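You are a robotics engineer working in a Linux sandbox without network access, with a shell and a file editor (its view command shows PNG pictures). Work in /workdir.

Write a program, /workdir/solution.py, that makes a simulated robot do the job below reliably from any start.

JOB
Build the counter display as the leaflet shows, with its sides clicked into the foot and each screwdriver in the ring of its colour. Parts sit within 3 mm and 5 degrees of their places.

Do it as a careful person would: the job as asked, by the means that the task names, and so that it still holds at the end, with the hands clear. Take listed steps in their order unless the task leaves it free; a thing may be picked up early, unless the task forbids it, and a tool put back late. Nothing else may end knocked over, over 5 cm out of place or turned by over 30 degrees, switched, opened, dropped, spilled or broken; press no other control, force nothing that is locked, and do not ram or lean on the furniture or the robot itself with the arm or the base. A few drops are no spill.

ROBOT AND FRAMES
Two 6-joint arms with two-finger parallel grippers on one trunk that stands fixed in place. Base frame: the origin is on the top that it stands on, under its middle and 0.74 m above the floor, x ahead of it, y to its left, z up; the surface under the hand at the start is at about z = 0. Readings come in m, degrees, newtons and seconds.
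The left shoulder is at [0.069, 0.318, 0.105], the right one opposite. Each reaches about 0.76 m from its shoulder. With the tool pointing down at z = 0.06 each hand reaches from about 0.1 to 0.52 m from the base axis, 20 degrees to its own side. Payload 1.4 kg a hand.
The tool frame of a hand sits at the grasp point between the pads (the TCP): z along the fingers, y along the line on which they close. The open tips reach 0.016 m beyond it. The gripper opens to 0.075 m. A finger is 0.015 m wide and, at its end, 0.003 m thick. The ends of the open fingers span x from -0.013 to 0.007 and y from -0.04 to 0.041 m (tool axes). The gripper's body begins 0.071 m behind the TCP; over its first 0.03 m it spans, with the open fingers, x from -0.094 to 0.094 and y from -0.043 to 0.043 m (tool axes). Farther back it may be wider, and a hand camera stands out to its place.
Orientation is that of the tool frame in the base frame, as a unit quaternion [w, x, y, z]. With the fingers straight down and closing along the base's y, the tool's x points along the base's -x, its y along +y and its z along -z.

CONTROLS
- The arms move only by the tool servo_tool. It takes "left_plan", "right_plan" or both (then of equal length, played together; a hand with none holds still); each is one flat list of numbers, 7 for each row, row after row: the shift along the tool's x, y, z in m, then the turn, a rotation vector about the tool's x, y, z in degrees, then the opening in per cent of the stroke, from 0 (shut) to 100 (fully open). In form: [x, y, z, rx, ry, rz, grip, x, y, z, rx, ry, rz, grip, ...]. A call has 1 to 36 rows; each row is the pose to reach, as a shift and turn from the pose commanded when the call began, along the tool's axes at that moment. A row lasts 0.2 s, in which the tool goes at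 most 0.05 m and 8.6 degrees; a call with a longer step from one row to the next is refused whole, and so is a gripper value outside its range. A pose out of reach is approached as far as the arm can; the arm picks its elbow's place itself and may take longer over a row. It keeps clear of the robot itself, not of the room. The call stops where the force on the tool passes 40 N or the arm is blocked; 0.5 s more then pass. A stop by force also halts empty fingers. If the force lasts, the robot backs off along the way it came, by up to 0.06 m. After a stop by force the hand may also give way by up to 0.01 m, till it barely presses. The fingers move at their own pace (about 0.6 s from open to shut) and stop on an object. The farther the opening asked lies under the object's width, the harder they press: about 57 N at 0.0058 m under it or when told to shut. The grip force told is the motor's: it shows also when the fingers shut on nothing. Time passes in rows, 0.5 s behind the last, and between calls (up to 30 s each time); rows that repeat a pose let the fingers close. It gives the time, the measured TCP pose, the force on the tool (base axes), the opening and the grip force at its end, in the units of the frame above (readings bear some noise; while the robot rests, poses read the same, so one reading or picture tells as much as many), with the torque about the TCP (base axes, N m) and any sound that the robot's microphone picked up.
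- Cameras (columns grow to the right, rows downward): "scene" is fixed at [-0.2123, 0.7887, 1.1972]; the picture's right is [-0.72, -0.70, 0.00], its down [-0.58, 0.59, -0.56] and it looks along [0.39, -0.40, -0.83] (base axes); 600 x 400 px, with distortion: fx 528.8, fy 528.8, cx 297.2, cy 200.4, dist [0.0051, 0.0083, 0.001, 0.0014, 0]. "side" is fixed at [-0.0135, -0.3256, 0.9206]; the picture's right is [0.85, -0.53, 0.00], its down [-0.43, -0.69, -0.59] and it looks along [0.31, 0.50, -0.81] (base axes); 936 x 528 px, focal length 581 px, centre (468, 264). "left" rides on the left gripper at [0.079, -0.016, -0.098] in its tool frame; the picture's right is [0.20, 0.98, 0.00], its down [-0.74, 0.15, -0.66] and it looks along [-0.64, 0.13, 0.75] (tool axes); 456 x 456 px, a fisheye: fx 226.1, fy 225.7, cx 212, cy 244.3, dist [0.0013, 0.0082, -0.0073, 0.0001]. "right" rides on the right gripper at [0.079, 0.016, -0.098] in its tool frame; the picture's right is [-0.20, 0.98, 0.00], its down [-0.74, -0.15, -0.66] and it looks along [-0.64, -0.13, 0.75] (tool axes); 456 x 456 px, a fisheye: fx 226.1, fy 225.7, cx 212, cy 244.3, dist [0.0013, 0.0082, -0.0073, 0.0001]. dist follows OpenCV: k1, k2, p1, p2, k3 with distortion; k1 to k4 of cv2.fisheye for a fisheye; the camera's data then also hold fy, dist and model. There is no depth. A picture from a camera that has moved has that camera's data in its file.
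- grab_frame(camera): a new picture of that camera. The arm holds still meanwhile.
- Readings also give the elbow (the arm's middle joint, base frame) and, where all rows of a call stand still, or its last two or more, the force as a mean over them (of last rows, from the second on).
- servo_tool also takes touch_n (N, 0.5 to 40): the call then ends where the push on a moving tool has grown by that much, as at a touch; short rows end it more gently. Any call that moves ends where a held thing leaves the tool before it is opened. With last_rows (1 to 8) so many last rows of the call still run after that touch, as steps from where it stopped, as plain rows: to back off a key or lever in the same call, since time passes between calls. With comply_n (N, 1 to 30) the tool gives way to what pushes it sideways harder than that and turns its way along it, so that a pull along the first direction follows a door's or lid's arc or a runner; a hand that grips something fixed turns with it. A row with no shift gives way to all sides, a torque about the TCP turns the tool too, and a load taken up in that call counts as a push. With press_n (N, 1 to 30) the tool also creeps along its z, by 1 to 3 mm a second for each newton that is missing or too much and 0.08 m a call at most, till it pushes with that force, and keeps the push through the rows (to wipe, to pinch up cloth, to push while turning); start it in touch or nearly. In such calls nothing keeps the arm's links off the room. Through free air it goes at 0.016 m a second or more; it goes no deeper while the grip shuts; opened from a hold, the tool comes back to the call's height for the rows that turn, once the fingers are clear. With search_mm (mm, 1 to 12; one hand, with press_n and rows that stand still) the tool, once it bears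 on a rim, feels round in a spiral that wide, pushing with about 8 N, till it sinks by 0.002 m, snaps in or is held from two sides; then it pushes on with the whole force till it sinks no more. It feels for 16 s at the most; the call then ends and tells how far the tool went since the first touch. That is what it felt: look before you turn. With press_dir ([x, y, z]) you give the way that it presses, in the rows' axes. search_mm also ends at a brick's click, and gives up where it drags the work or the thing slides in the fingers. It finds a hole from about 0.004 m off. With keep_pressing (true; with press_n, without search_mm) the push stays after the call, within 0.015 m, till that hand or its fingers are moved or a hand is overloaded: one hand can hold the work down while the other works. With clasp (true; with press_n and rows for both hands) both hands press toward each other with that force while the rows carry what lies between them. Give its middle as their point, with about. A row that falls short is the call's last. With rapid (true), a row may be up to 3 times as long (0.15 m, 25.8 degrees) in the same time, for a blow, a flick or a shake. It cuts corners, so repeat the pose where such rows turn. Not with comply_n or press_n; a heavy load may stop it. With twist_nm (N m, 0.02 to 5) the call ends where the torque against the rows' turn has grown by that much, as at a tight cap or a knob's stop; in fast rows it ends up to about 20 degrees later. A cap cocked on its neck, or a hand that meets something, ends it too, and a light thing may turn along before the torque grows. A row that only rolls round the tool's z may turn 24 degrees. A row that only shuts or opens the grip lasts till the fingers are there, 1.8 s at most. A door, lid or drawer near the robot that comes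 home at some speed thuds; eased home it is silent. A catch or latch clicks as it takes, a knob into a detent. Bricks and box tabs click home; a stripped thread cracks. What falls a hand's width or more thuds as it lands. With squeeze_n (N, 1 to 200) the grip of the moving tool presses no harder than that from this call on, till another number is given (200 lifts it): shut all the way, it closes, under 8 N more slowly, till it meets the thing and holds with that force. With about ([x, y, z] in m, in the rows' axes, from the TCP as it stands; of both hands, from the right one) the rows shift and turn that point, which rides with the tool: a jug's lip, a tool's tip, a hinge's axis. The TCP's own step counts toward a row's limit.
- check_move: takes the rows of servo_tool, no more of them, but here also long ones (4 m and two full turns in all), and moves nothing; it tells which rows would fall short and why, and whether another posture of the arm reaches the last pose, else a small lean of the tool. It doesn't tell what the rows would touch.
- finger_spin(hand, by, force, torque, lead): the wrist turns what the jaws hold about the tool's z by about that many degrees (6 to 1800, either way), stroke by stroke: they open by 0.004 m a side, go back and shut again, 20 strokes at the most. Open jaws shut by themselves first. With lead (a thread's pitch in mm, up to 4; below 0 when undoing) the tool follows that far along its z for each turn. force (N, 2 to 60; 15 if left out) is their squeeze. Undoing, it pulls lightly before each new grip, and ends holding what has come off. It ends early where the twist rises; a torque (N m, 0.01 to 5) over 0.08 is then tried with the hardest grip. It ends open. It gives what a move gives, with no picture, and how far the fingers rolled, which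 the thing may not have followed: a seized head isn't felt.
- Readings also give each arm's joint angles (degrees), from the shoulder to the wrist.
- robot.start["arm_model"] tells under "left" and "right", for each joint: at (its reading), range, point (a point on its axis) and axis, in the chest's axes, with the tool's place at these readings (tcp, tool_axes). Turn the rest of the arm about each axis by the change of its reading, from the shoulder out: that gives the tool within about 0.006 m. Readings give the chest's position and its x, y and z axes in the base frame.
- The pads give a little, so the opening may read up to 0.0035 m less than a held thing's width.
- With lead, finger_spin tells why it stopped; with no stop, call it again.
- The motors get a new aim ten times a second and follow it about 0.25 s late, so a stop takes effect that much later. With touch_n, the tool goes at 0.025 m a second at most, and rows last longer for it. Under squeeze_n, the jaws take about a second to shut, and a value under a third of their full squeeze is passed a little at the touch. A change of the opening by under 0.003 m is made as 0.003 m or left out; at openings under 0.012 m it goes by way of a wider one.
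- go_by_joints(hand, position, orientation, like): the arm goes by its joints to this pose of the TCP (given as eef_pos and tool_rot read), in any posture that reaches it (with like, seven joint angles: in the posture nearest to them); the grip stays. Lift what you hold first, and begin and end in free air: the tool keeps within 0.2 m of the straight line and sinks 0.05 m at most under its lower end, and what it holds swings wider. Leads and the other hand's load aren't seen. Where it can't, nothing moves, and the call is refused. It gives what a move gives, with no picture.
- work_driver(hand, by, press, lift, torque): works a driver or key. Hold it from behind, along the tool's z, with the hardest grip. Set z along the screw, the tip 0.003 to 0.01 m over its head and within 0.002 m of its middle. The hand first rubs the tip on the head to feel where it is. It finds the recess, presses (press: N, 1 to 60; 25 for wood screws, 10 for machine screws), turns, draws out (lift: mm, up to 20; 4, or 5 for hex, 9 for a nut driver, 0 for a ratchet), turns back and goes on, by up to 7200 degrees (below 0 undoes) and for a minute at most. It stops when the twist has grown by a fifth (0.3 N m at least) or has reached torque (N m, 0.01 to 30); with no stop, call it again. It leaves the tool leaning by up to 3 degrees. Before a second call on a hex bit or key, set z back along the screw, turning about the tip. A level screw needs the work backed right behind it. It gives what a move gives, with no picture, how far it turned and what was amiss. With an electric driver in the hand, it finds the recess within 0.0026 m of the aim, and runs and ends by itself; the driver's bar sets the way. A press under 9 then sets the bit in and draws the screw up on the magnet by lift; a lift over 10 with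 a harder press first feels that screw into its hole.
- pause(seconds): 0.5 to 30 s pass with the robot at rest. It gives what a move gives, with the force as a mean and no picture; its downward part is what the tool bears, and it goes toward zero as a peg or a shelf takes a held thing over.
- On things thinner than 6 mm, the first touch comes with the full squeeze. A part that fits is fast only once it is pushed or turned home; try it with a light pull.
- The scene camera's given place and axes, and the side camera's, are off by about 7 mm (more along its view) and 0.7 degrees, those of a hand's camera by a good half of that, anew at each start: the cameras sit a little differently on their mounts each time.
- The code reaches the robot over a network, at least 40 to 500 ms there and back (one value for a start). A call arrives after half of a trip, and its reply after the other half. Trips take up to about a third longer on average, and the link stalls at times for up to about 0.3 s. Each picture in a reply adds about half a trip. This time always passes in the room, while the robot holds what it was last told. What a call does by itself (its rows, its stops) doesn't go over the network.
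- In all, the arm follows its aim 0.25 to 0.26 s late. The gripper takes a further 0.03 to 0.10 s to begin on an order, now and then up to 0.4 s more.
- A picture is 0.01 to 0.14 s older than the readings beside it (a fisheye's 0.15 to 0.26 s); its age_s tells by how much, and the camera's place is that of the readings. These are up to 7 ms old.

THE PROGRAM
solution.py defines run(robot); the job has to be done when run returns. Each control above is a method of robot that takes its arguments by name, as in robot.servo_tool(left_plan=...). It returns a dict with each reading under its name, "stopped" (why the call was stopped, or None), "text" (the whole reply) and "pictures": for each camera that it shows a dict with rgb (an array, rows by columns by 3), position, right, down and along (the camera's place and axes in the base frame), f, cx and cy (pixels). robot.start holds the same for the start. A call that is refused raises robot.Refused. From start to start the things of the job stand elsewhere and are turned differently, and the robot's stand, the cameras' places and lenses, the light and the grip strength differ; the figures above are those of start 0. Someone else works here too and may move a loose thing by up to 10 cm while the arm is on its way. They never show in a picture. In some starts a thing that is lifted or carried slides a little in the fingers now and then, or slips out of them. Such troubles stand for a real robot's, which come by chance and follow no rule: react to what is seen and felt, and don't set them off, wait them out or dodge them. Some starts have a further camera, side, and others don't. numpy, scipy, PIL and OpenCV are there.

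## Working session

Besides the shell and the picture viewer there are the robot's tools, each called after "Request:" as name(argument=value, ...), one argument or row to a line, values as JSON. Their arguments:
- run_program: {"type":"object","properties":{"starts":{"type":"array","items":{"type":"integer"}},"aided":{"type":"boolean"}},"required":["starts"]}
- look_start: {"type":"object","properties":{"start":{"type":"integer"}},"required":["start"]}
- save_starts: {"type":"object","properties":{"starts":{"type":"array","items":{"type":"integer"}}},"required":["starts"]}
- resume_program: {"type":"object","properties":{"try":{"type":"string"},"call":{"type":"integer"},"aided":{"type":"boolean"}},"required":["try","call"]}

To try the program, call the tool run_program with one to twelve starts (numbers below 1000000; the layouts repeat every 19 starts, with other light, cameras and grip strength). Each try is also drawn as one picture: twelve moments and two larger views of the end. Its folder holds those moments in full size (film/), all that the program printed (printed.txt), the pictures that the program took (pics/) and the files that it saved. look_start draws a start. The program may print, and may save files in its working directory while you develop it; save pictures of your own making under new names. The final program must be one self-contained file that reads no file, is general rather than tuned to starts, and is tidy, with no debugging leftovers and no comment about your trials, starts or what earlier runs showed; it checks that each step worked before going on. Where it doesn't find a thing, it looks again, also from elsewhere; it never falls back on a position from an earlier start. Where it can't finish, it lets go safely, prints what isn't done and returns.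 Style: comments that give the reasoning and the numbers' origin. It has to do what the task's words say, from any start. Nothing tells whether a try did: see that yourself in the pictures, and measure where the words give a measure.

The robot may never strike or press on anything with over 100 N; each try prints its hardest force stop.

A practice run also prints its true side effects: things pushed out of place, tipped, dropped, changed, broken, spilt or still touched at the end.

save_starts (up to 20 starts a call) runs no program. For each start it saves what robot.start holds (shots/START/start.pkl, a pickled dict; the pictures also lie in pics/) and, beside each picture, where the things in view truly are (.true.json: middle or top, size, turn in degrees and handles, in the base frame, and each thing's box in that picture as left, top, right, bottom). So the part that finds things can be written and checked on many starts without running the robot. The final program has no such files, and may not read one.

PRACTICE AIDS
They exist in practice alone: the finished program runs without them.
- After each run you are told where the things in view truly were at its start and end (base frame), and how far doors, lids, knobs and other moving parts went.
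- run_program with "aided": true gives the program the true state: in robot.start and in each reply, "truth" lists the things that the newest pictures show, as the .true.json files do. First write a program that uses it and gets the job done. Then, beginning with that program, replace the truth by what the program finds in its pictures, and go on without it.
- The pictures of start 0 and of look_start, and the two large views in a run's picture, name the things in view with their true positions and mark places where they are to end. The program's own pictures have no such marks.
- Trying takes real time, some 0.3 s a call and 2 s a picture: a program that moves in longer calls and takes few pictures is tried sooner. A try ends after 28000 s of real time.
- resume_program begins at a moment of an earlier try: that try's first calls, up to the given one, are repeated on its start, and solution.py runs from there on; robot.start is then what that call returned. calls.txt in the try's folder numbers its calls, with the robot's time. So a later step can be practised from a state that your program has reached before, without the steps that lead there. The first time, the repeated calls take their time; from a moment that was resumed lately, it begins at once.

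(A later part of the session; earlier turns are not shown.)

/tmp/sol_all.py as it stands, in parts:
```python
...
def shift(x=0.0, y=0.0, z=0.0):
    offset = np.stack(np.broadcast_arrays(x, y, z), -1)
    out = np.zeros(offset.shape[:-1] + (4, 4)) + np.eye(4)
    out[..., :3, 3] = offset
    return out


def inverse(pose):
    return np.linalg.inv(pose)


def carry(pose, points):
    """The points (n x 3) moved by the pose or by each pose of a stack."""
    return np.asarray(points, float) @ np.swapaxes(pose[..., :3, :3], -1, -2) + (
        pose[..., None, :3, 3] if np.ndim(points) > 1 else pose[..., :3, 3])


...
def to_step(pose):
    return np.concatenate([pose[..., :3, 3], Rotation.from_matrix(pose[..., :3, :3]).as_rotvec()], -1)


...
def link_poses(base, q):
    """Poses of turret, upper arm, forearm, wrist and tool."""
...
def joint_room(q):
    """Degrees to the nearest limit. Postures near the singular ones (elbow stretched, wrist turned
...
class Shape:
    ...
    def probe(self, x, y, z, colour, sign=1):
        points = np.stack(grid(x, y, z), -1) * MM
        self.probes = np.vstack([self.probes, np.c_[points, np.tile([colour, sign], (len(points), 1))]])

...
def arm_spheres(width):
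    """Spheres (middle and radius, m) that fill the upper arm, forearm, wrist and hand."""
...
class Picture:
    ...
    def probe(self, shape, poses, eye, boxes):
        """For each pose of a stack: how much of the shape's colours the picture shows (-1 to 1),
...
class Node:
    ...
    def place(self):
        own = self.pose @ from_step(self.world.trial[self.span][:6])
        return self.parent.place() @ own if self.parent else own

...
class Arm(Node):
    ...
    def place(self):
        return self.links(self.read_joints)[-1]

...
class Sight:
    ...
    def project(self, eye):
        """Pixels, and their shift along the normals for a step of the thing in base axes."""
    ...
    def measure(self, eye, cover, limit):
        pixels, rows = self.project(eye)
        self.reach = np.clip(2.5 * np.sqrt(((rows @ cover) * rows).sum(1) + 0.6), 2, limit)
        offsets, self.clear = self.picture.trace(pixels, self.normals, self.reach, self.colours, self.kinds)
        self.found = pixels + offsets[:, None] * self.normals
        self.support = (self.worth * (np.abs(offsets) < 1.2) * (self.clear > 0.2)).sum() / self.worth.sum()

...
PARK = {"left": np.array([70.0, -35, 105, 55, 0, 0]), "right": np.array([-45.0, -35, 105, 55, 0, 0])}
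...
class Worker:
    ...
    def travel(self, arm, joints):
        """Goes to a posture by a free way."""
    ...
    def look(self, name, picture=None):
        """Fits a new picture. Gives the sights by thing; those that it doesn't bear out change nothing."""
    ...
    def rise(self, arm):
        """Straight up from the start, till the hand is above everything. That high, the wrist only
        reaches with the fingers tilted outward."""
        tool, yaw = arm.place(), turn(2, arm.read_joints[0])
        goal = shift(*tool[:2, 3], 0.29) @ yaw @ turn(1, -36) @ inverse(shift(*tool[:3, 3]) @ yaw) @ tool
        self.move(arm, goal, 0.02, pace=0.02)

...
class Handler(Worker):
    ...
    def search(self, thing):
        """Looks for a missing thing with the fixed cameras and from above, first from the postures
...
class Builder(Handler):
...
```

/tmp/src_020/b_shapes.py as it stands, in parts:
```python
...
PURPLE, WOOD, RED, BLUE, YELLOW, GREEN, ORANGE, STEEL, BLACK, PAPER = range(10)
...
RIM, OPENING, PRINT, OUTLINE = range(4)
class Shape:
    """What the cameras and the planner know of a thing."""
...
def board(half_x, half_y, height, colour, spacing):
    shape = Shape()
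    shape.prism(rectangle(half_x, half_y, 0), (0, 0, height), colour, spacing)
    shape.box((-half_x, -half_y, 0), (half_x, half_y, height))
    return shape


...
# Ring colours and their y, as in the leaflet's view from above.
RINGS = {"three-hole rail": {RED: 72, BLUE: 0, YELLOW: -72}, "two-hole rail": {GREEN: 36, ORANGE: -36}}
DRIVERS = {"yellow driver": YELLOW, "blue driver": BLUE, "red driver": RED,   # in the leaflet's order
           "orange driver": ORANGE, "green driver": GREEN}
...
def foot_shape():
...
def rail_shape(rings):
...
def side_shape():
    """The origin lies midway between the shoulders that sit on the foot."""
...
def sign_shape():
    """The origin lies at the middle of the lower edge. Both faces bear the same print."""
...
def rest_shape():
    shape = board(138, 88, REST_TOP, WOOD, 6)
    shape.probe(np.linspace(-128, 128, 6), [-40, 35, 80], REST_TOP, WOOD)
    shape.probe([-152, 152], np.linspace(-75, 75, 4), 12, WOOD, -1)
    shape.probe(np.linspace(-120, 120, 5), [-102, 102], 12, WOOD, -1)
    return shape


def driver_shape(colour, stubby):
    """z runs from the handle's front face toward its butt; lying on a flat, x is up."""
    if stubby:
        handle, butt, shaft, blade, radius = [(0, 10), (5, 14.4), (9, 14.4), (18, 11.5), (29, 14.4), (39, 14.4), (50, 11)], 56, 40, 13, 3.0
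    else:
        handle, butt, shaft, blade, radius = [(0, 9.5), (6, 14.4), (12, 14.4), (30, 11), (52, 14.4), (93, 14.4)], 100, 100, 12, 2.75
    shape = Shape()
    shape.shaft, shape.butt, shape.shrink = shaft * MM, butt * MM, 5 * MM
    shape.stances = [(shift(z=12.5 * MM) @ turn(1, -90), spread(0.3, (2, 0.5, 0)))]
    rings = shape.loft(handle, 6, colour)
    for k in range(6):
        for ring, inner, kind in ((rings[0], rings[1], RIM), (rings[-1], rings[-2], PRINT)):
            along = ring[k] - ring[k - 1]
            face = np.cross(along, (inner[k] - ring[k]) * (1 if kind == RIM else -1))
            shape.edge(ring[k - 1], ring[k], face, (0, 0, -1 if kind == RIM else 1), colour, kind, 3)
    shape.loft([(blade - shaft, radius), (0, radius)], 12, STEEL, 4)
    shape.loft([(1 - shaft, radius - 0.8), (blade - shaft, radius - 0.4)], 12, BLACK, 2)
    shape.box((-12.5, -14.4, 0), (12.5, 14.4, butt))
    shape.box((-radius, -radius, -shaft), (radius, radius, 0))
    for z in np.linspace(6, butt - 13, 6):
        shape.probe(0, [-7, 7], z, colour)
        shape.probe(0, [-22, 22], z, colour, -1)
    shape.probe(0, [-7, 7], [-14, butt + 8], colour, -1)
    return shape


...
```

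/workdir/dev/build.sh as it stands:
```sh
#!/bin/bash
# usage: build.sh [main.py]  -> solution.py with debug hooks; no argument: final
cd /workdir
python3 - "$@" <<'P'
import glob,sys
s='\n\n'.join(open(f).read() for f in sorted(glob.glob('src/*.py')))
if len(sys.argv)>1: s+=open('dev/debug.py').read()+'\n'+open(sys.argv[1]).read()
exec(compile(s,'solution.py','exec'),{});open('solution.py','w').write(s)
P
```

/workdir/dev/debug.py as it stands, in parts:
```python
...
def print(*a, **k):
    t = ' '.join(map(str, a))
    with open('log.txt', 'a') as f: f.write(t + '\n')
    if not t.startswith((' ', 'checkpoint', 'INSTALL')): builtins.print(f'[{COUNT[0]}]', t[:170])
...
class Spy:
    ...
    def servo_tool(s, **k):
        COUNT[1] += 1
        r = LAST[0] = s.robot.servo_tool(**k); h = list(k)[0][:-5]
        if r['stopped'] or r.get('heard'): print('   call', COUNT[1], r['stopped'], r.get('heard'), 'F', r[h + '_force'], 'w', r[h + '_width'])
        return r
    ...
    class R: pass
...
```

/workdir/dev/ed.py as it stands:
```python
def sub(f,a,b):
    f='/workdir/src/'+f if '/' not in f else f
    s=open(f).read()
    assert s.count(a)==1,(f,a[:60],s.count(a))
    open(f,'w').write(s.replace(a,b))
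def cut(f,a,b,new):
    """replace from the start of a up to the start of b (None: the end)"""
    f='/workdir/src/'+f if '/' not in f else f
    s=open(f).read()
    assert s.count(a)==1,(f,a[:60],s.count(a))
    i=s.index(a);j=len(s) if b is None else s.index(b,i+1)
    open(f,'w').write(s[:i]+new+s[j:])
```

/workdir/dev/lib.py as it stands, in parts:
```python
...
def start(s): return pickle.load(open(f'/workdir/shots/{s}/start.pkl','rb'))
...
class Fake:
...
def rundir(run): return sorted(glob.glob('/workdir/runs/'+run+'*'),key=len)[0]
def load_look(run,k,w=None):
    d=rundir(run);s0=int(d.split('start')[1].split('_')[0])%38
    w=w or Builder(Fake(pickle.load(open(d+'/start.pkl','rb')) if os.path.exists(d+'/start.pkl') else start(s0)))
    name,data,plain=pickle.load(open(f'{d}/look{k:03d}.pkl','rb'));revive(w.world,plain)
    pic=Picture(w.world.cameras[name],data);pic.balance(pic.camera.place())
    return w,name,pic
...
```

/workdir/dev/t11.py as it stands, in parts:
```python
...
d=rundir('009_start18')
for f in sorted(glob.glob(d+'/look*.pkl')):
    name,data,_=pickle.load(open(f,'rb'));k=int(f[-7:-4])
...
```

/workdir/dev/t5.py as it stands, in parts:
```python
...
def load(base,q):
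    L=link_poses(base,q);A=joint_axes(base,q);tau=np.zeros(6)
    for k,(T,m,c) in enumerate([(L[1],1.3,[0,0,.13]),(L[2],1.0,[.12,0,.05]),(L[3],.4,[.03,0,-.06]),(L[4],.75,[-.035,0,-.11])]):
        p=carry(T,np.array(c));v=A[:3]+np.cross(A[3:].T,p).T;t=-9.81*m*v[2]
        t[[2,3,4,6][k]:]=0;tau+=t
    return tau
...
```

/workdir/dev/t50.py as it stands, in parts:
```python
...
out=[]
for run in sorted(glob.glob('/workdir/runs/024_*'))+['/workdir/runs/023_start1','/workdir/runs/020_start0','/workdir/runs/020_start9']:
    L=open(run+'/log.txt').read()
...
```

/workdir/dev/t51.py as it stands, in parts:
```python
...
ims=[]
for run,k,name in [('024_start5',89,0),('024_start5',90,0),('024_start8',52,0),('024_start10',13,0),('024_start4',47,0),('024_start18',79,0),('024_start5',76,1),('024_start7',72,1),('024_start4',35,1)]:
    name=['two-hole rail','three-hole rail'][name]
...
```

View /workdir/v/a.png

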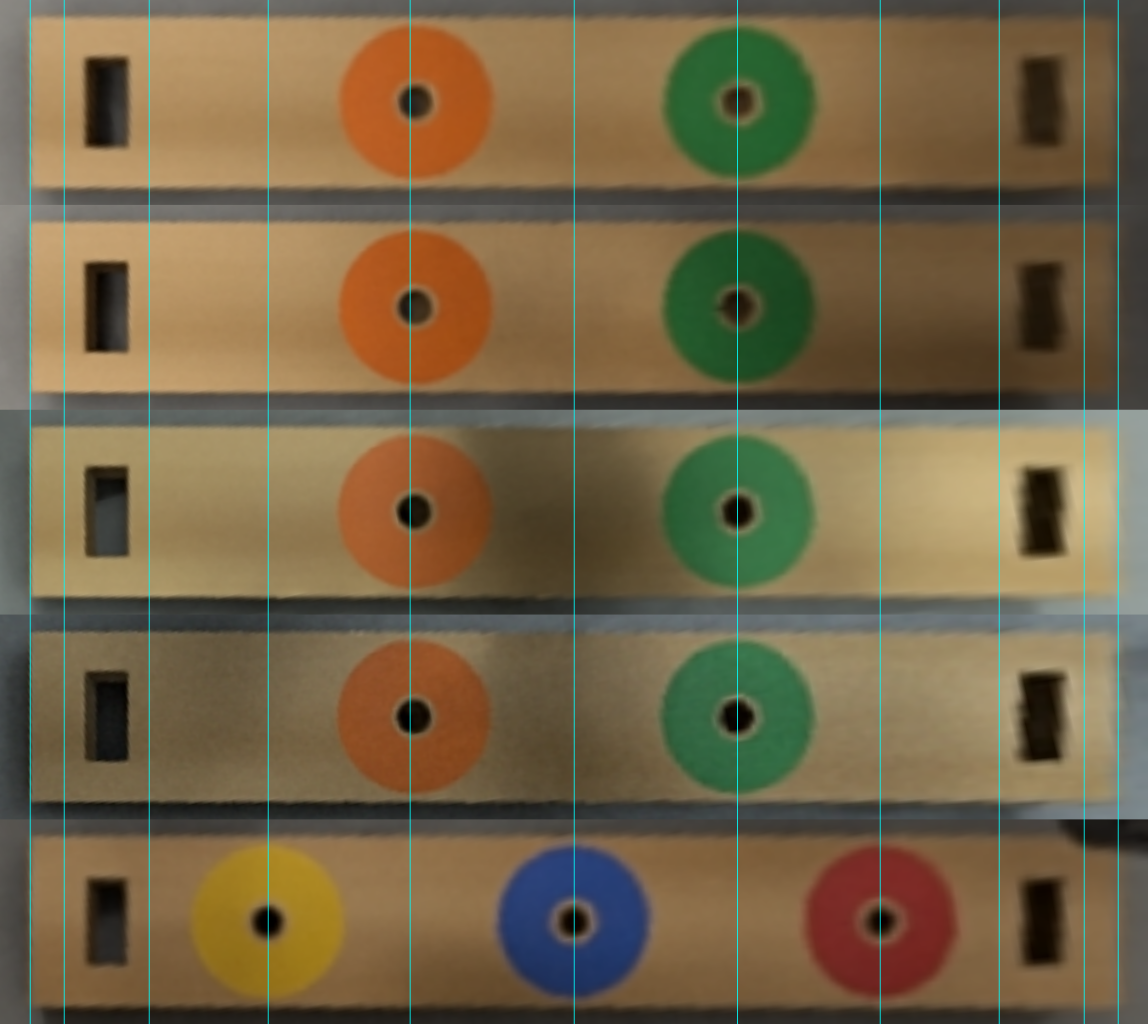

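```bash
cd /workdir/dev; python3 - <<'E'
from ed import *
sub('/workdir/src/b_shapes.py','{GREEN: 36, ORANGE: -36}','{GREEN: 38, ORANGE: -38}')
E
cat ed.py; cat > t52.py <<'E'
from lib import *
from collections import defaultdict
acc=defaultdict(list); t0=time.time()
runs=['024_start10','024_start6','024_start7','024_start18','024_start8','024_start5','024_start4','023_start1']
for run in runs:
    n=len(glob.glob(rundir(run)+'/look*.pkl')); w=None
    for k in range(3,n,4):
        w,name,pic=load_look(run,k,w)
        if not pic.fisheye: continue
        pic,sights=w.look(name,pic); eye=pic.camera.place()
        for t,s in sights.items():
            if s.support<.35: continue
            s.measure(eye,np.eye(6)*1e-5,4)
            px,_=s.project(eye); d=np.linalg.norm(carry(t.place(),s.points)-eye[:3,3],axis=1)
            r=((s.found-px)*s.normals).sum(1); ok=(s.clear>.3)&(d<.26)
            key=t.name.replace('first ','').replace('second ','')
            if t.name in DRIVERS: key='stubby' if t.shape.butt<.08 else 'long'
            for p,x,dd,kk in zip(s.points[ok],r[ok],d[ok],s.kinds[ok]): acc[key,tuple((p*1e3).round(2))].append((x*dd/226*1e3,kk))
pickle.dump(dict(acc),open('/tmp/res.pkl','wb')); print(time.time()-t0)
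E
python3 t52.py; cat > t53.py <<'E'
from lib import *
acc=pickle.load(open('/tmp/res.pkl','rb'))
shapes={'foot':foot_shape(),'rest':rest_shape(),'sign':sign_shape(),'side':side_shape(),'two-hole rail':rail_shape(RINGS['two-hole rail']),'three-hole rail':rail_shape(RINGS['three-hole rail']),'stubby':driver_shape(GREEN,True),'long':driver_shape(RED,False)}
for key,sh in shapes.items():
    E=sh.edges; groups={}
    for e in E:
        if key in('stubby','long'): g=(round(e[2]*1e3/6)*6,int(e[12])>=STEEL,int(e[13]),abs(e[5])>.5)
        else:
            t=e[3:6]; g=(*(np.round((e[:3]-t*(e[:3]@t))*1e3,1)+0.).tolist(),*np.abs(t).round(1).tolist())
        groups.setdefault(g,[]).extend(acc.get((key,tuple((e[:3]*1e3).round(2))),[]))
    print(key)
    for g,v in groups.items():
        v=np.array(v)
        if len(v)>40:
            o=v[v[:,1]!=RIM,0]
            if len(o)>25 and (abs(np.median(o))>.45 or key in('stubby','long')): print('   ',g,len(o),round(np.median(o),2),round(np.std(o),2))
E
python3 t53.py
```

```text
def sub(f,a,b):
    f='/workdir/src/'+f if '/' not in f else f
    s=open(f).read()
    assert s.count(a)==1,(f,a[:60],s.count(a))
    open(f,'w').write(s.replace(a,b))
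def cut(f,a,b,new):
    """replace from the start of a up to the start of b (None: the end)"""
    f='/workdir/src/'+f if '/' not in f else f
    s=open(f).read()
    assert s.count(a)==1,(f,a[:60],s.count(a))
    i=s.index(a);j=len(s) if b is None else s.index(b,i+1)
    open(f,'w').write(s[:i]+new+s[j:])
161.96954679489136
foot
    (0.0, -130.0, 0.0, 1.0, 0.0, 0.0) 222 -1.01 1.04
    (-66.0, 0.0, 0.0, 0.0, 1.0, 0.0) 1374 -0.61 0.92
rest
sign
side
    (-28.0, -4.5, 0.0, 0.0, 0.0, 1.0) 89 -0.54 1.01
    (-28.0, 4.5, 0.0, 0.0, 0.0, 1.0) 83 -0.48 1.13
    (22.0, -4.5, 0.0, 0.0, 0.0, 1.0) 71 0.91 1.48
two-hole rail
    (7.5, 12.0, 14.0, 0.8, 0.5, 0.0) 54 -0.5 0.39
    (15.5, 37.5, 14.0, 0.9, 0.4, 0.0) 42 -0.5 0.51
    (-8.4, -3.5, 14.0, 0.4, 0.9, 0.0) 46 1.8 0.96
    (-11.3, -27.4, 14.0, 0.9, 0.4, 0.0) 41 1.36 1.34
    (11.3, -27.4, 14.0, 0.9, 0.4, 0.0) 45 0.53 1.11
    (8.4, -3.5, 14.0, 0.4, 0.9, 0.0) 44 0.93 1.14
    (15.5, -37.5, 14.0, 0.9, 0.4, 0.0) 47 1.38 1.52
    (18.5, -7.7, 14.0, 0.4, 0.9, 0.0) 41 1.62 1.25
three-hole rail
    (-17.9, -2.0, 14.0, 0.1, 1.0, 0.0) 48 -0.46 0.27
    (6.0, -53.2, 14.0, 1.0, 0.1, 0.0) 49 -0.58 0.61
    (16.5, -47.2, 14.0, 0.9, 0.3, 0.0) 50 -0.57 0.41
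    (22.9, -36.4, 14.0, 0.8, 0.5, 0.0) 49 -0.55 0.68
    (23.3, -23.3, 14.0, 0.7, 0.7, 0.0) 52 -0.67 0.58
    (17.2, -10.8, 14.0, 0.5, 0.8, 0.0) 44 -0.68 0.55
stubby
    (0, False, 0, np.True_) 116 0.17 0.69
    (6, False, 0, np.True_) 250 0.24 0.84
    (12, False, 0, np.True_) 275 -0.43 0.77
    (18, False, 0, np.True_) 260 -0.37 0.83
    (24, False, 0, np.True_) 233 0.22 0.78
    (30, False, 0, np.True_) 93 0.07 0.66
    (36, False, 0, np.True_) 192 0.09 0.57
    (42, False, 0, np.True_) 200 1.17 1.19
    (48, False, 0, np.True_) 84 2.31 1.58
    (0, False, 0, np.False_) 416 -0.18 1.02
    (48, False, 2, np.False_) 193 -0.1 1.09
    (-24, True, 0, np.True_) 126 -0.44 1.24
    (-18, True, 0, np.True_) 240 -0.34 1.01
    (-12, True, 0, np.True_) 115 -0.21 0.95
    (-6, True, 0, np.True_) 224 -0.16 0.99
    (-36, True, 0, np.True_) 270 -0.14 0.92
    (-30, True, 0, np.True_) 315 0.13 0.96
long
    (0, False, 0, np.True_) 150 -0.14 1.14
    (6, False, 0, np.True_) 404 -0.03 1.14
    (12, False, 0, np.True_) 443 -0.26 0.83
    (18, False, 0, np.True_) 431 -0.32 0.74
    (24, False, 0, np.True_) 392 -0.28 0.68
    (30, False, 0, np.True_) 409 -0.16 0.8
    (36, False, 0, np.True_) 461 0.07 0.78
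    (42, False, 0, np.True_) 476 0.28 0.87
    (48, False, 0, np.True_) 469 0.35 0.91
    (54, False, 0, np.True_) 219 -0.05 0.85
    (60, False, 0, np.True_) 438 -0.04 0.81
    (66, False, 0, np.True_) 448 0.0 0.76
    (72, False, 0, np.True_) 434 0.02 0.82
    (78, False, 0, np.True_) 434 -0.02 0.82
    (84, False, 0, np.True_) 426 0.01 0.85
    (90, False, 0, np.True_) 357 0.0 0.83
    (0, False, 0, np.False_) 333 -0.83 1.08
    (96, False, 2, np.False_) 1069 -0.02 0.66
    (-84, True, 0, np.True_) 79 -0.22 1.03
    (-78, True, 0, np.True_) 186 -0.01 1.1
    (-72, True, 0, np.True_) 99 -0.05 1.19
    (-66, True, 0, np.True_) 224 -0.13 1.07
    (-60, True, 0, np.True_) 284 -0.03 0.97
    (-54, True, 0, np.True_) 180 0.05 0.94
    (-48, True, 0, np.True_) 384 0.0 0.87
    (-42, True, 0, np.True_) 191 -0.01 0.82
    (-36, True, 0, np.True_) 382 -0.06 0.9
    (-30, True, 0, np.True_) 198 -0.05 0.93
    (-24, True, 0, np.True_) 393 -0.07 1.03
    (-18, True, 0, np.True_) 325 -0.02 1.01
    (-12, True, 0, np.True_) 87 -0.03 1.1
    (-6, True, 0, np.True_) 146 0.03 1.0
    (-96, True, 0, np.True_) 89 -0.12 0.87
    (-90, True, 0, np.True_) 75 0.26 0.96
```

```bash
cd /workdir/dev; python3 - <<'E'
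from ed import *
cut('b_shapes.py','''    if stubby:
        handle''','''    shape = Shape()
    shape.shaft''','''    butt, shaft, blade, radius = (56, 40, 13, 3.0) if stubby else (100, 100, 12, 2.75)
    handle = [(0, 9.2), (0.06 * butt, 14.4), (0.12 * butt, 14.4), (0.3 * butt, 11), (0.52 * butt, 14.4), (butt - 7, 14.4)]
''')
E
cp ../solution.py /tmp/keep_solution.py
cat > ../solution.py <<'E'
import numpy as np
def run(robot):
    rows=[]
    for k in range(1,8): rows+=[0,0,0.005*k,0,0,0,77]
    r=robot.check_move(left_plan=rows)
    print({k:v for k,v in r.items() if k!='pictures'})
    r=robot.servo_tool(left_plan=rows[:35]+rows[28:35]*2)
    print(r['text'])
    r=robot.servo_tool(left_plan=[0,0,0.005,0,0,0,77]*2)
    print(r['text'])
E
```

```text
(no output)
```

Request:
resume_program(
  try="024_start5",
  call=295,
)

```text
start 5: the program ran to its end; ended at 618 s after 3 calls; force stops 0; side effects: none; picture: runs/025_start5/film.png
truly, at the start (base frame, m): display foot middle [0.338, 0.181, 0.013], turned -93.0 degrees; display sign middle [0.354, -0.192, 0.06], turned -5.0 degrees; green stubby screwdriver middle [0.208, 0.299, 0.013], turned 0.0 degrees; orange stubby screwdriver middle [0.15, 0.445, 0.013], turned 16.0 degrees; two-hole rail middle [0.098, 0.157, 0.007], turned 171.0 degrees; red screwdriver middle [0.384, 0.421, 0.013], turned 94.0 degrees; blue screwdriver middle [0.464, 0.501, 0.013], turned 97.0 degrees; yellow screwdriver middle [0.394, 0.354, 0.013], turned 90.0 degrees; three-hole rail middle [0.458, 0.153, 0.007], turned -95.0 degrees; stepped display side middle [0.327, -0.048, 0.101], turned -95.0 degrees; stepped display side middle [0.32, -0.118, 0.101], turned -95.0 degrees; clear model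 cover middle [0.425, -0.37, 0.012], turned -90.0 degrees; yellow selector cam middle [0.265, -0.273, 0.029], turned -20.0 degrees; toothed ratchet wheel middle [0.275, -0.36, 0.025], turned -90.0 degrees; slotted panel rest middle [0.36, -0.122, 0.013], turned -95.0 degrees; wide bronze bush middle [0.27, -0.45, 0.005], turned -90.0 degrees
truly, at the end (base frame, m): display foot middle [0.338, 0.181, 0.013], turned -93.0 degrees; display sign middle [0.354, -0.192, 0.06], turned -5.0 degrees; green stubby screwdriver middle [0.208, 0.299, 0.013], turned 0.0 degrees; orange stubby screwdriver middle [0.15, 0.445, 0.013], turned 16.0 degrees; two-hole rail middle [0.098, 0.157, 0.007], turned 171.0 degrees; red screwdriver middle [0.384, 0.421, 0.013], turned 94.0 degrees; blue screwdriver middle [0.464, 0.501, 0.013], turned 97.0 degrees; yellow screwdriver middle [0.394, 0.354, 0.013], turned 90.0 degrees; three-hole rail middle [0.35, 0.181, 0.129], turned -93.0 degrees; stepped display side middle [0.343, 0.291, 0.102], turned -93.0 degrees; stepped display side middle [0.333, 0.071, 0.102], turned -92.0 degrees; wide bronze bush middle [0.27, -0.45, 0.005], turned -90.0 degrees; toothed ratchet wheel middle [0.275, -0.36, 0.025], turned -90.0 degrees; ratchet model base middle [0.325, -0.62, 0.037], turned -90.0 degrees; yellow selector cam middle [0.265, -0.273, 0.029], turned -20.0 degrees; clear model cover middle [0.425, -0.37, 0.012], turned -90.0 degrees
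truly, parts that move: brown mailer right inner wall turns from 90 (shut) to 0 (open) degrees: -0 at the start, -0 to -0 on the way, -0 at the end
{'stopped': None, 'text': "left hand would fall short: row 1, 2, 3, 4, 5, 6, 7 (row 1: the arm would meet the robot's body; short by 0.005 m and 0.0 degrees; no clear posture reaches the last pose from here; it does with the tool turned by [12.0, 9.0, -1.0] degrees about the base axes)", 'left hand would fall short': "row 1, 2, 3, 4, 5, 6, 7 (row 1: the arm would meet the robot's body; short by 0.005 m and 0.0 degrees; no clear posture reaches the last pose from here; it does with the tool turned by [12.0, 9.0, -1.0] degrees about the base axes)"}
time: 616.5
left_eef_pos: [0.0759, 0.1514, 0.0501]
left_tool_rot: [-0.05, 0.065, 0.996, -0.018]
left_force: [1.1, 0.4, 1.4]
left_moment: [0.0, 0.07, 0.01]
left_width: 0.0573
left_grasp_force: 0.1
left_joint angles: [63.0, -20.8, 0.0, 139.9, 62.1, 84.1, 55.5]
left_elbow: [0.026, 0.3661, 0.352]
left hand out of reach, approached as far as the arm can: row 1 (row 1: the arm would meet the robot's body; short by 0.005 m and 0.0 degrees)
right_eef_pos: [0.2346, -0.4755, 0.2895]
right_tool_rot: [0.426, 0.342, 0.818, -0.179]
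right_force: [1.0, 0.8, 0.1]
right_moment: [0.03, -0.01, -0.02]
right_width: 0.0223
right_grasp_force: 0.0
right_joint angles: [-44.9, -35.3, 0.0, 104.7, 55.5, 90.4, 0.2]
right_elbow: [-0.0339, -0.2061, 0.32]
left joints allow a turn about the tool's z of: [60.0, 0.0]
chest position: [-0.0001, -0.0002, 0.1051]
chest axes: [[1.0, 0.0, 0.0], [0.0, 1.0, 0.0], [0.0, 0.0, 1.0]]
time: 617.6
left_eef_pos: [0.0759, 0.1514, 0.0501]
left_tool_rot: [-0.05, 0.065, 0.996, -0.018]
left_force: [0.0, 1.1, 1.5]
left_moment: [-0.02, 0.05, -0.03]
left_width: 0.0573
left_grasp_force: 0.0
left_joint angles: [63.0, -20.8, 0.0, 139.9, 62.1, 84.1, 55.5]
left_elbow: [0.026, 0.3661, 0.352]
left hand out of reach, approached as far as the arm can: row 1 (row 1: the arm would meet the robot's body; short by 0.005 m and 0.0 degrees)
right_eef_pos: [0.2345, -0.4755, 0.2895]
right_tool_rot: [0.426, 0.342, 0.818, -0.179]
right_force: [1.4, 0.6, 0.2]
right_moment: [0.0, -0.03, -0.02]
right_width: 0.0223
right_grasp_force: 0.1
right_joint angles: [-44.9, -35.3, 0.0, 104.7, 55.5, 90.4, 0.2]
right_elbow: [-0.0339, -0.2061, 0.32]
left joints allow a turn about the tool's z of: [60.0, 0.0]
chest position: [-0.0001, -0.0002, 0.1051]
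chest axes: [[1.0, 0.0, 0.0], [0.0, 1.0, 0.0], [0.0, 0.0, 1.0]]
```

```bash
cd /workdir; cat > dev/x7.py <<'E'
import re
def run(robot):
    w = Builder(robot); rng = np.random.default_rng(1); out = []
    for hand, arm in w.arms.items():
        if arm.place()[2, 3] < 0.2: w.rise(arm)
        w.travel(arm, PARK[hand])
    for hand, arm in w.arms.items():
        for n in range(330 if hand == 'left' else 120):
            sgn = 1 if hand == 'left' else -1
            while True:
                q = rng.uniform([-140, -70, 40, -60, -70, -110], [100, 80, 170, 85, 70, 110], (400, 6)) * [sgn, 1, 1, 1, 1, 1]
                P = link_poses(arm.base, q)[-1][:, :3, 3]
                near = (np.linalg.norm(P[:, :2] - arm.base[:2, 3], axis=1) < 0.13) if n % 2 else (np.linalg.norm(P[:, :2], axis=1) < 0.13)
                ok = near & (P[:, 2] > 0.01) & (P[:, 2] < 0.45) & (joint_room(q) > 2) & (P[:, 0] > -0.03)
                if ok.any(): break
            deep = q[ok][0]
            safe = deep.copy()
            if n % 2: safe[1:4] = [10, 90, 40]
            else: safe[0] = 0; safe[1:4] = [0, 95, 40]
            qs = np.vstack([np.linspace(arm.read_joints, safe, 9)[1:], safe + np.outer(1 - np.linspace(1, 0, 29)[1:] ** 1.5, deep - safe)])
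            steps = to_step(inverse(arm.aim) @ link_poses(arm.base, qs)[-1])
            rows = np.c_[steps[:, :3], np.degrees(steps[:, 3:]), np.full(len(steps), 100.)]
            try: t = robot.check_move(**{hand + '_plan': rows.ravel().tolist()})['text']
            except robot.Refused as e: t = 'REFUSED ' + str(e)
            out.append((hand, qs, t))
    pickle.dump(out, open('probe.pkl', 'wb'))
    for o in out[:6]: print(o[2])
E
dev/build.sh dev/x7.py && echo ok
```

```text
ok
```

Request:
run_program(
  starts=[5],
)

```text
start 5: the program ran to its end; ended at 184 s after 454 calls; force stops 0; side effects: none; picture: runs/026_start5/film.png
truly, at the start (base frame, m): display foot middle [0.338, 0.181, 0.013], turned -93.0 degrees; display sign middle [0.354, -0.192, 0.06], turned -5.0 degrees; green stubby screwdriver middle [0.208, 0.299, 0.013], turned 0.0 degrees; orange stubby screwdriver middle [0.15, 0.445, 0.013], turned 16.0 degrees; two-hole rail middle [0.098, 0.157, 0.007], turned 171.0 degrees; red screwdriver middle [0.384, 0.421, 0.013], turned 94.0 degrees; blue screwdriver middle [0.464, 0.501, 0.013], turned 97.0 degrees; yellow screwdriver middle [0.394, 0.354, 0.013], turned 90.0 degrees; three-hole rail middle [0.458, 0.153, 0.007], turned -95.0 degrees; stepped display side middle [0.327, -0.048, 0.101], turned -95.0 degrees; stepped display side middle [0.32, -0.118, 0.101], turned -95.0 degrees; clear model cover middle [0.425, -0.37, 0.012], turned -90.0 degrees; yellow selector cam middle [0.265, -0.273, 0.029], turned -20.0 degrees; toothed ratchet wheel middle [0.275, -0.36, 0.025], turned -90.0 degrees; slotted panel rest middle [0.36, -0.122, 0.013], turned -95.0 degrees; wide bronze bush middle [0.27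, -0.45, 0.005], turned -90.0 degrees
truly, at the end (base frame, m): display foot middle [0.338, 0.181, 0.013], turned -93.0 degrees; display sign middle [0.354, -0.192, 0.06], turned -5.0 degrees; green stubby screwdriver middle [0.208, 0.299, 0.013], turned 0.0 degrees; orange stubby screwdriver middle [0.15, 0.445, 0.013], turned 16.0 degrees; two-hole rail middle [0.098, 0.157, 0.007], turned 171.0 degrees; red screwdriver middle [0.384, 0.421, 0.013], turned 94.0 degrees; blue screwdriver middle [0.464, 0.501, 0.013], turned 97.0 degrees; yellow screwdriver middle [0.394, 0.354, 0.013], turned 90.0 degrees; three-hole rail middle [0.458, 0.153, 0.007], turned -95.0 degrees; stepped display side middle [0.327, -0.048, 0.101], turned -95.0 degrees; stepped display side middle [0.32, -0.118, 0.101], turned -95.0 degrees; wide bronze bush middle [0.27, -0.45, 0.005], turned -90.0 degrees; toothed ratchet wheel middle [0.275, -0.36, 0.025], turned -90.0 degrees; ratchet model base middle [0.325, -0.62, 0.037], turned -90.0 degrees; yellow selector cam middle [0.265, -0.273, 0.029], turned -20.0 degrees; yellow bit holder carton middle [0.245, 0.71, 0.008], turned 5.0 degrees
[0] left hand would fall short: row 20 (row 20: joint 5 at its end (1 is at the shoulder); short by 0.022 m and 259.0 degrees; another posture of the arm reaches the last pos
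[0] left hand would fall short: row 29, 30, 31, 32, 33, 34, 35, 36 (row 29: the arm would meet the robot's body; short by 0.009 m and 1.0 degrees; no clear posture reaches th
[0] every row is in reach
[0] left hand would fall short: row 8, 9, 10, 11, 12, 13, 14, 15, 16, 17, 18, 19, 20, 21, 22, 23, 24, 25, 26, 27, 28, 29, 30, 31, 32, 33, 34, 35, 36 (row 8: the arm would mee
[0] every row is in reach
[0] left hand would fall short: row 26, 27, 28, 29, 30, 31, 32, 33, 34, 35, 36 (row 26: joint 6 at its end (1 is at the shoulder); short by 0.007 m and 187.0 degrees; no clea
```

```bash
cd /workdir/dev; cat > t54.py <<'E'
from lib import *
import re
from collections import Counter
out=pickle.load(open('/workdir/runs/026_start5/probe.pkl','rb'))
w=Builder(Fake(start(5)))
C=Counter(); data=[]
for n,(hand,qs,t) in enumerate(out):
    m=re.search(r'\(row (\d+): ([^;]*);',t)
    why=m.group(2) if m else t[:30]; C[re.sub(r'\d','',why)]+=1
    k=int(m.group(1))-1 if m else 36
    data.append((hand,qs,k,why,t))
print(C)
pickle.dump(data,open('/tmp/probe.pkl','wb'))
sph=arm_spheres(.075); sph[-1]=np.vstack([sph[-1],[.079,0,-.105,.022]])
def dist(hand,q):
    base=w.arms[hand].base; L=link_poses(base,q)
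    P=[carry(p,s[:,:3]) for p,s in zip(L[1:],sph)]; R=[s[:,3] for s in sph]
    pts=np.vstack(P[1:]); r=np.concatenate(R[1:])
    own=np.hypot(*(pts[:,:2]-base[:2,3]).T)-r
    lowp=pts[:,2]-r<.16
    tr=np.hypot(*pts[:,:2].T)-r
    j=np.argmin(np.where(lowp,own,9)); i=tr.argmin()
    return own[j]*1e3 if lowp.any() else 999,pts[j]-[*base[:2,3],0],tr[i]*1e3,pts[i]
for hand,qs,k,why,t in data[:330]:
    if 'body' in why and k>8:
        a=dist(hand,qs[k-1]);b=dist(hand,qs[k])
        print(hand[0],k,f'own {a[0]:.0f}>{b[0]:.0f}',(b[1]*1e3).round(),f'trunk {a[2]:.0f}>{b[2]:.0f}',(b[3]*1e3).round(), qs[k].round()[:4])
E
python3 t54.py | head -70
```

```text
Counter({"the arm would meet the robot's body": 242, 'every row is in reach': 117, 'joint  at its end ( is at the shoulder)': 65, 'the arm would meet the other arm': 24, 'joint ,  at its end ( is at the shoulder)': 2})
l 28 own 116>108 [106. -53. 166.] trunk 270>270 [ 18. 303. 366.] [ -4. -37. 133.  71.]
l 23 own 112>93 [32. 89. -1.] trunk 346>344 [ 63. 376. 365.] [ 87.  -0. 139.  65.]
l 29 own 67>62 [ 63.  56. 148.] trunk 238>234 [ 60. 265. 363.] [ 91. -24. 142.  60.]
l 31 own 999>999 [ 13.  71. 327.] trunk -8>5 [-25.  11. 238.] [-100.  -34.  166.  -53.]
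l 31 own 33>28 [ 36.  17. -59.] trunk 295>288 [127. 260. -41.] [ 84.  69. 136.  72.]
l 26 own 190>188 [ -16. -209.  121.] trunk 4>-16 [ 18.   2. 277.] [-98.  34. 101.  77.]
l 27 own 62>49 [60.  5. 60.] trunk 237>227 [131. 188.  57.] [ 17.   9. 147.  69.]
l 30 own 202>198 [  55. -213.   54.] trunk 43>31 [41. -9. 90.] [-85.  -7. 142.  -0.]
l 26 own 52>43 [ 42. -49. 130.] trunk 222>222 [177. 184. 284.] [-45. -13. 140.  57.]
l 28 own 191>187 [  53. -193.  168.] trunk -8>-11 [  4.  20. 261.] [-101.  -15.  143.    5.]
l 25 own 71>62 [ 61. -18.  22.] trunk 101>102 [123.  60. 155.] [-75.  17. 140.  67.]
l 27 own 39>28 [ 39. -31.  51.] trunk 266>264 [ 99. 269.  51.] [-14.  18. 144.  74.]
l 29 own 203>186 [  63. -187.  169.] trunk -19>-4 [-15.  10. 196.] [-104.  -40.  156.   -3.]
l 24 own 57>45 [ 41. -54. 143.] trunk 158>158 [165.  93. 195.] [-63. -11. 135.  69.]
l 30 own 122>115 [  10. -126.   57.] trunk 47>44 [29. 36. 81.] [-52.   3. 146.  56.]
l 25 own 58>44 [46. -8. 39.] trunk 194>197 [105. 180.  72.] [-44.   5. 139.  73.]
l 29 own 31>29 [ 22. -26. -29.] trunk 264>259 [ 56. 255.   3.] [ 25.  63. 135.  71.]
l 31 own 162>158 [ 125. -145.  189.] trunk 94>86 [88.  0. 64.] [-49.  -1. 150. -18.]
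l 28 own 49>44 [ 59. -30.  97.] trunk 214>205 [140. 152.  15.] [ 10.  41. 147.  52.]
l 26 own 70>60 [71. -4. 31.] trunk 254>253 [210. 193.  44.] [-36.  35. 141.  64.]
l 23 own 90>78 [ 44. -90.  69.] trunk 211>212 [104. 210.  69.] [-36.  23. 138.  55.]
l 31 own 999>999 [ 19.  59. 374.] trunk -13>-10 [ -5.   1. 363.] [-108.  -28.  123.   15.]
l 30 own 30>24 [35. -2. 21.] trunk 266>254 [113. 230. -12.] [ 57.  25. 156.  48.]
l 28 own 63>51 [ 42. -32.  33.] trunk 182>184 [106. 164.  88.] [-44.  -6. 140.  70.]
l 28 own 283>280 [ 104. -274.  168.] trunk 62>48 [ 44. -39. 221.] [-77. -16. 143. -24.]
l 26 own 7>4 [ -1.  -6. -67.] trunk 207>203 [118. 192.  23.] [-10.  53. 138.  66.]
l 14 own 224>210 [   8. -232.   92.] trunk 67>55 [ 62. -23.  30.] [-77.  28. 107.  52.]
l 29 own 151>147 [  11. -168.  116.] trunk 36>24 [26. -3. 85.] [-63.  -1. 135.  25.]
l 21 own 103>90 [  -6. -112.   68.] trunk 82>82 [114.  23. 138.] [-79.  34. 130.  57.]
l 25 own 137>131 [  -2. -153.   67.] trunk -2>13 [-17.  41. 227.] [-107.  -17.  149.   11.]
l 11 own 305>283 [ -13. -305.   95.] trunk 18>18 [ 52.  -1. 314.] [-92.  15. 103.  48.]
l 31 own 999>999 [ 11. 148. 293.] trunk 10>0 [  3.   1. 240.] [-94. -54. 153. -10.]
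l 34 own 59>57 [-14.  78. 166.] trunk 243>242 [ 30. 278. 359.] [ 35. -25. 145.  63.]
l 28 own 67>60 [-34.  75. 149.] trunk 317>315 [ 63. 347. 375.] [ 87.  -6. 133.  76.]
l 28 own 64>53 [52. 38. 22.] trunk 334>327 [123. 315.  13.] [ 11.  24. 146.  59.]
l 28 own 62>57 [ 52.  60. 164.] trunk 361>355 [112. 360. 164.] [ 75.   7. 138.  68.]
l 33 own 66>63 [ 72. -45. 171.] trunk 192>192 [138. 146.  73.] [-34.   9. 131.  75.]
l 30 own 74>66 [ 36.  69. 112.] trunk 307>305 [ 68. 336. 372.] [ 77.  -9. 137.  80.]
l 26 own 34>22 [ 21. -12. -12.] trunk 291>276 [143. 239. -11.] [ 30.  13. 148.  58.]
l 30 own 203>200 [  32. -208.   63.] trunk 38>28 [29. -6. 79.] [-59.  43. 115.  81.]
l 30 own 42>37 [59.  4. 55.] trunk 184>181 [ 93. 158.  35.] [-10.  48. 136.  70.]
l 27 own 47>34 [45.  8. 39.] trunk 247>237 [ 99. 218.  56.] [ 28.  23. 147.  70.]
l 28 own 50>38 [ 44. -41.  50.] trunk 248>248 [165. 229. 258.] [-34. -20. 152.  60.]
l 26 own 54>46 [ 42. -53. 142.] trunk 182>182 [131. 142. 122.] [-43. -27. 139.  52.]
l 29 own 261>258 [  -5. -271.  122.] trunk 36>25 [ 45.  13. 101.] [-77. -10. 143. -21.]
l 24 own 58>41 [20. 38. 14.] trunk 360>345 [ 80. 338.  14.] [ 46.  16. 138.  67.]
l 31 own 999>999 [ -0.   1. 366.] trunk -3>-6 [ -5.  -4. 219.] [-84. -17. 144. -27.]
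l 24 own 65>56 [ 43.  65. 145.] trunk 344>342 [ 57. 375. 367.] [ 92.  -0. 138.  73.]
l 26 own 276>276 [  33. -296.  125.] trunk -0>-17 [  3. -15. 227.] [-100.    2.  132.  -32.]
l 35 own 999>999 [ 15.  45. 384.] trunk -12>-13 [  2.  -0. 354.] [-108.  -24.  117.   11.]
l 22 own 126>112 [-12. 123.  26.] trunk 411>392 [-18. 394. -21.] [ 86.  39. 127.  70.]
l 29 own 226>221 [  62. -223.   60.] trunk 51>45 [36. 29. 51.] [-60.   9. 130.  40.]
l 27 own 26>17 [ 12. -38.  37.] trunk 248>250 [ 72. 262.  37.] [-25.  39. 145.  65.]
l 33 own 999>999 [ -2. -12. 422.] trunk -11>-18 [ 10.   7. 473.] [-99.  -5.  67.  57.]
l 9 own 396>365 [ -14. -371.  162.] trunk 9>1 [-18. -15. 245.] [-83.   8.  96.  43.]
l 26 own 47>32 [38. 37.  8.] trunk 244>232 [125. 198.  39.] [ 23.  20. 147.  70.]
l 27 own 999>999 [ -1. -49. 374.] trunk 38>22 [ 54.   5. 336.] [-91.  -6. 135. -39.]
l 32 own 999>999 [-14. -27. 423.] trunk -9>-12 [ -3.  -1. 491.] [-117.   -2.   65.   49.]
l 32 own 24>18 [38. 12. 61.] trunk 259>257 [ 51. 291. 356.] [ 44. -20. 153.  65.]
l 28 own 95>87 [  8.  99. 108.] trunk 305>303 [ 83. 331. 370.] [ 53.  -8. 140.  70.]
l 27 own 155>149 [ -11. -171.   67.] trunk 42>25 [26. -9. 68.] [-70. -16. 153.  -4.]
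l 24 own 24>9 [11. -1. 18.] trunk 175>176 [ 92. 175.  91.] [-34.  34. 138.  68.]
l 25 own 80>69 [54. 73. 87.] trunk 323>321 [ 97. 346. 368.] [ 51.  -4. 139.  53.]
l 25 own 52>39 [13. 42. -9.] trunk 351>338 [137. 321.  14.] [ 41.  40. 140.  61.]
l 28 own 999>999 [ 11.  29. 350.] trunk -9>-6 [  0.   5. 300.] [-111.  -24.  156.  -46.]
l 19 own 196>176 [  -2. -178.  -29.] trunk 42>50 [52. 28.  9.] [-70.  28. 120.  57.]
l 28 own 50>41 [ 43. -47. 125.] trunk 252>251 [103. 253. 125.] [-20.  -7. 138.  79.]
l 31 own 60>53 [55.  3. 16.] trunk 328>322 [115. 303.  16.] [ 25.  29. 131.  75.]
l 22 own 76>64 [ 51. -69. 113.] trunk 139>139 [156.  74. 197.] [-67.   8. 138.  56.]
```

```bash
cd /workdir/dev; cat > t55.py <<'E'
from lib import *
data=pickle.load(open('/tmp/probe.pkl','rb'))
w=Builder(Fake(start(5)))
def seg(P,a,b):
    d=b-a; t=np.clip(((P-a)*d).sum(-1)/(d*d).sum(-1),0,1); return np.linalg.norm(P-a-t[...,None]*d,axis=-1)
pts={'fore_end':(2,[(.245,0,.06)]),'w40':(3,[(0,0,-.04)]),'w74':(3,[(0,0,-.074)]),'w74x45':(3,[(.045,0,-.074)]),'w74x75':(3,[(.075,0,-.074)]),
 'h160':(4,[(-.044,0,-.16)]),'h120':(4,[(-.044,0,-.12)]),'h82':(4,[(-.044,0,-.082)]),'h82y':(4,[(-.044,y,-.082) for y in(-.035,.035)]),'h82x':(4,[(x,0,-.082) for x in(-.08,-.008)]),'cam':(4,[(.079,0,-.105)]),'mid':(4,[(-.03,y,-.04) for y in(-.047,.047)]),'tip':(4,[(0,y,.013) for y in(-.039,.039)]),'tcp':(4,[(0,0,0)])}
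def feats(hand,q):
    base=w.arms[hand].base; L=link_poses(base,q); out={}
    for n,(l,p) in pts.items():
        P=carry(L[l],np.array(p))
        out[n,'upper']=seg(P,L[1][:,None,:3,3],(L[1]@shift(z=.264))[:,None,:3,3]).min(1)
        out[n,'post']=seg(P,base[:3,3]*[1,1,0],base[:3,3]).min(1)
        out[n,'trunk']=seg(P,np.zeros(3),np.array([0,0,.9])).min(1)
    return out
clear={};blk={};last={}
for hand,qs,k,why,t in data:
    if k>0:
        for key,v in feats(hand,qs[:k]).items(): clear.setdefault(key,[]).extend(v)
    if 'body' in why and k>0:
        for key,v in feats(hand,qs[k-1:k+1]).items(): blk.setdefault(key,[]).append(v[1]); last.setdefault(key,[]).append(v[0])
left=np.ones(len(next(iter(blk.values()))),bool)
print(left.sum())
for key in clear:
    c=np.sort(clear[key]); b=np.array(blk[key]); print(key,(c[[0,2,5,10,20]]*1e3).round(),'explains',[(b<c[i]).sum() for i in (0,5,20)])
E
python3 t55.py
```

```text
242
('fore_end', 'upper') [102. 106. 108. 112. 118.] explains [np.int64(0), np.int64(0), np.int64(0)]
('fore_end', 'post') [113. 118. 124. 127. 135.] explains [np.int64(0), np.int64(0), np.int64(0)]
('fore_end', 'trunk') [11. 19. 24. 44. 54.] explains [np.int64(1), np.int64(6), np.int64(16)]
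('w40', 'upper') [121. 126. 132. 137. 143.] explains [np.int64(0), np.int64(1), np.int64(5)]
('w40', 'post') [133. 139. 144. 150. 156.] explains [np.int64(0), np.int64(1), np.int64(3)]
('w40', 'trunk') [14. 16. 24. 30. 44.] explains [np.int64(3), np.int64(6), np.int64(14)]
('w74', 'upper') [126. 133. 140. 141. 147.] explains [np.int64(2), np.int64(6), np.int64(13)]
('w74', 'post') [139. 145. 151. 156. 161.] explains [np.int64(2), np.int64(6), np.int64(10)]
('w74', 'trunk') [ 6. 16. 23. 30. 36.] explains [np.int64(0), np.int64(3), np.int64(9)]
('w74x45', 'upper') [163. 175. 179. 182. 187.] explains [np.int64(1), np.int64(9), np.int64(13)]
('w74x45', 'post') [147. 169. 182. 189. 195.] explains [np.int64(1), np.int64(9), np.int64(21)]
('w74x45', 'trunk') [ 3. 11. 16. 20. 31.] explains [np.int64(0), np.int64(0), np.int64(4)]
('w74x75', 'upper') [188. 202. 204. 207. 211.] explains [np.int64(1), np.int64(8), np.int64(13)]
('w74x75', 'post') [159. 183. 197. 204. 215.] explains [np.int64(1), np.int64(7), np.int64(24)]
('w74x75', 'trunk') [ 1.  5.  9. 13. 26.] explains [np.int64(0), np.int64(0), np.int64(3)]
('h160', 'upper') [124. 131. 138. 141. 146.] explains [np.int64(2), np.int64(7), np.int64(16)]
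('h160', 'post') [135. 143. 150. 157. 162.] explains [np.int64(2), np.int64(6), np.int64(17)]
('h160', 'trunk') [ 5. 20. 24. 30. 39.] explains [np.int64(0), np.int64(3), np.int64(7)]
('h120', 'upper') [116. 126. 130. 134. 140.] explains [np.int64(1), np.int64(13), np.int64(28)]
('h120', 'post') [115. 123. 129. 139. 146.] explains [np.int64(2), np.int64(9), np.int64(29)]
('h120', 'trunk') [ 5. 15. 18. 28. 36.] explains [np.int64(0), np.int64(0), np.int64(5)]
('h82', 'upper') [118. 120. 123. 126. 130.] explains [np.int64(8), np.int64(15), np.int64(32)]
('h82', 'post') [ 94. 102. 108. 115. 122.] explains [np.int64(3), np.int64(15), np.int64(21)]
('h82', 'trunk') [ 4. 11. 14. 17. 25.] explains [np.int64(0), np.int64(0), np.int64(6)]
('h82y', 'upper') [ 86.  92.  98. 101. 107.] explains [np.int64(4), np.int64(12), np.int64(29)]
('h82y', 'post') [ 72.  88.  97. 100. 107.] explains [np.int64(1), np.int64(16), np.int64(26)]
('h82y', 'trunk') [ 6.  7.  9. 13. 18.] explains [np.int64(0), np.int64(1), np.int64(4)]
('h82x', 'upper') [ 89.  95. 101. 105. 108.] explains [np.int64(4), np.int64(10), np.int64(28)]
('h82x', 'post') [ 75.  83.  90.  94. 109.] explains [np.int64(2), np.int64(7), np.int64(26)]
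('h82x', 'trunk') [ 6. 10. 14. 16. 22.] explains [np.int64(1), np.int64(3), np.int64(5)]
('cam', 'upper') [45. 48. 51. 53. 57.] explains [np.int64(3), np.int64(13), np.int64(24)]
('cam', 'post') [46. 49. 58. 64. 71.] explains [np.int64(4), np.int64(8), np.int64(25)]
('cam', 'trunk') [ 3.  6. 10. 20. 28.] explains [np.int64(0), np.int64(1), np.int64(9)]
('mid', 'upper') [65. 71. 74. 81. 87.] explains [np.int64(2), np.int64(5), np.int64(27)]
('mid', 'post') [47. 51. 60. 63. 72.] explains [np.int64(5), np.int64(13), np.int64(18)]
('mid', 'trunk') [ 2.  8.  8. 12. 19.] explains [np.int64(0), np.int64(0), np.int64(2)]
('tip', 'upper') [55. 57. 66. 71. 82.] explains [np.int64(1), np.int64(2), np.int64(11)]
('tip', 'post') [ 8. 14. 25. 34. 41.] explains [np.int64(1), np.int64(7), np.int64(14)]
('tip', 'trunk') [ 3.  8.  9. 10. 13.] explains [np.int64(0), np.int64(0), np.int64(3)]
('tcp', 'upper') [71. 77. 83. 90. 99.] explains [np.int64(0), np.int64(3), np.int64(14)]
('tcp', 'post') [ 1. 28. 40. 57. 68.] explains [np.int64(0), np.int64(4), np.int64(18)]
('tcp', 'trunk') [ 9. 10. 15. 24. 28.] explains [np.int64(1), np.int64(1), np.int64(3)]
```

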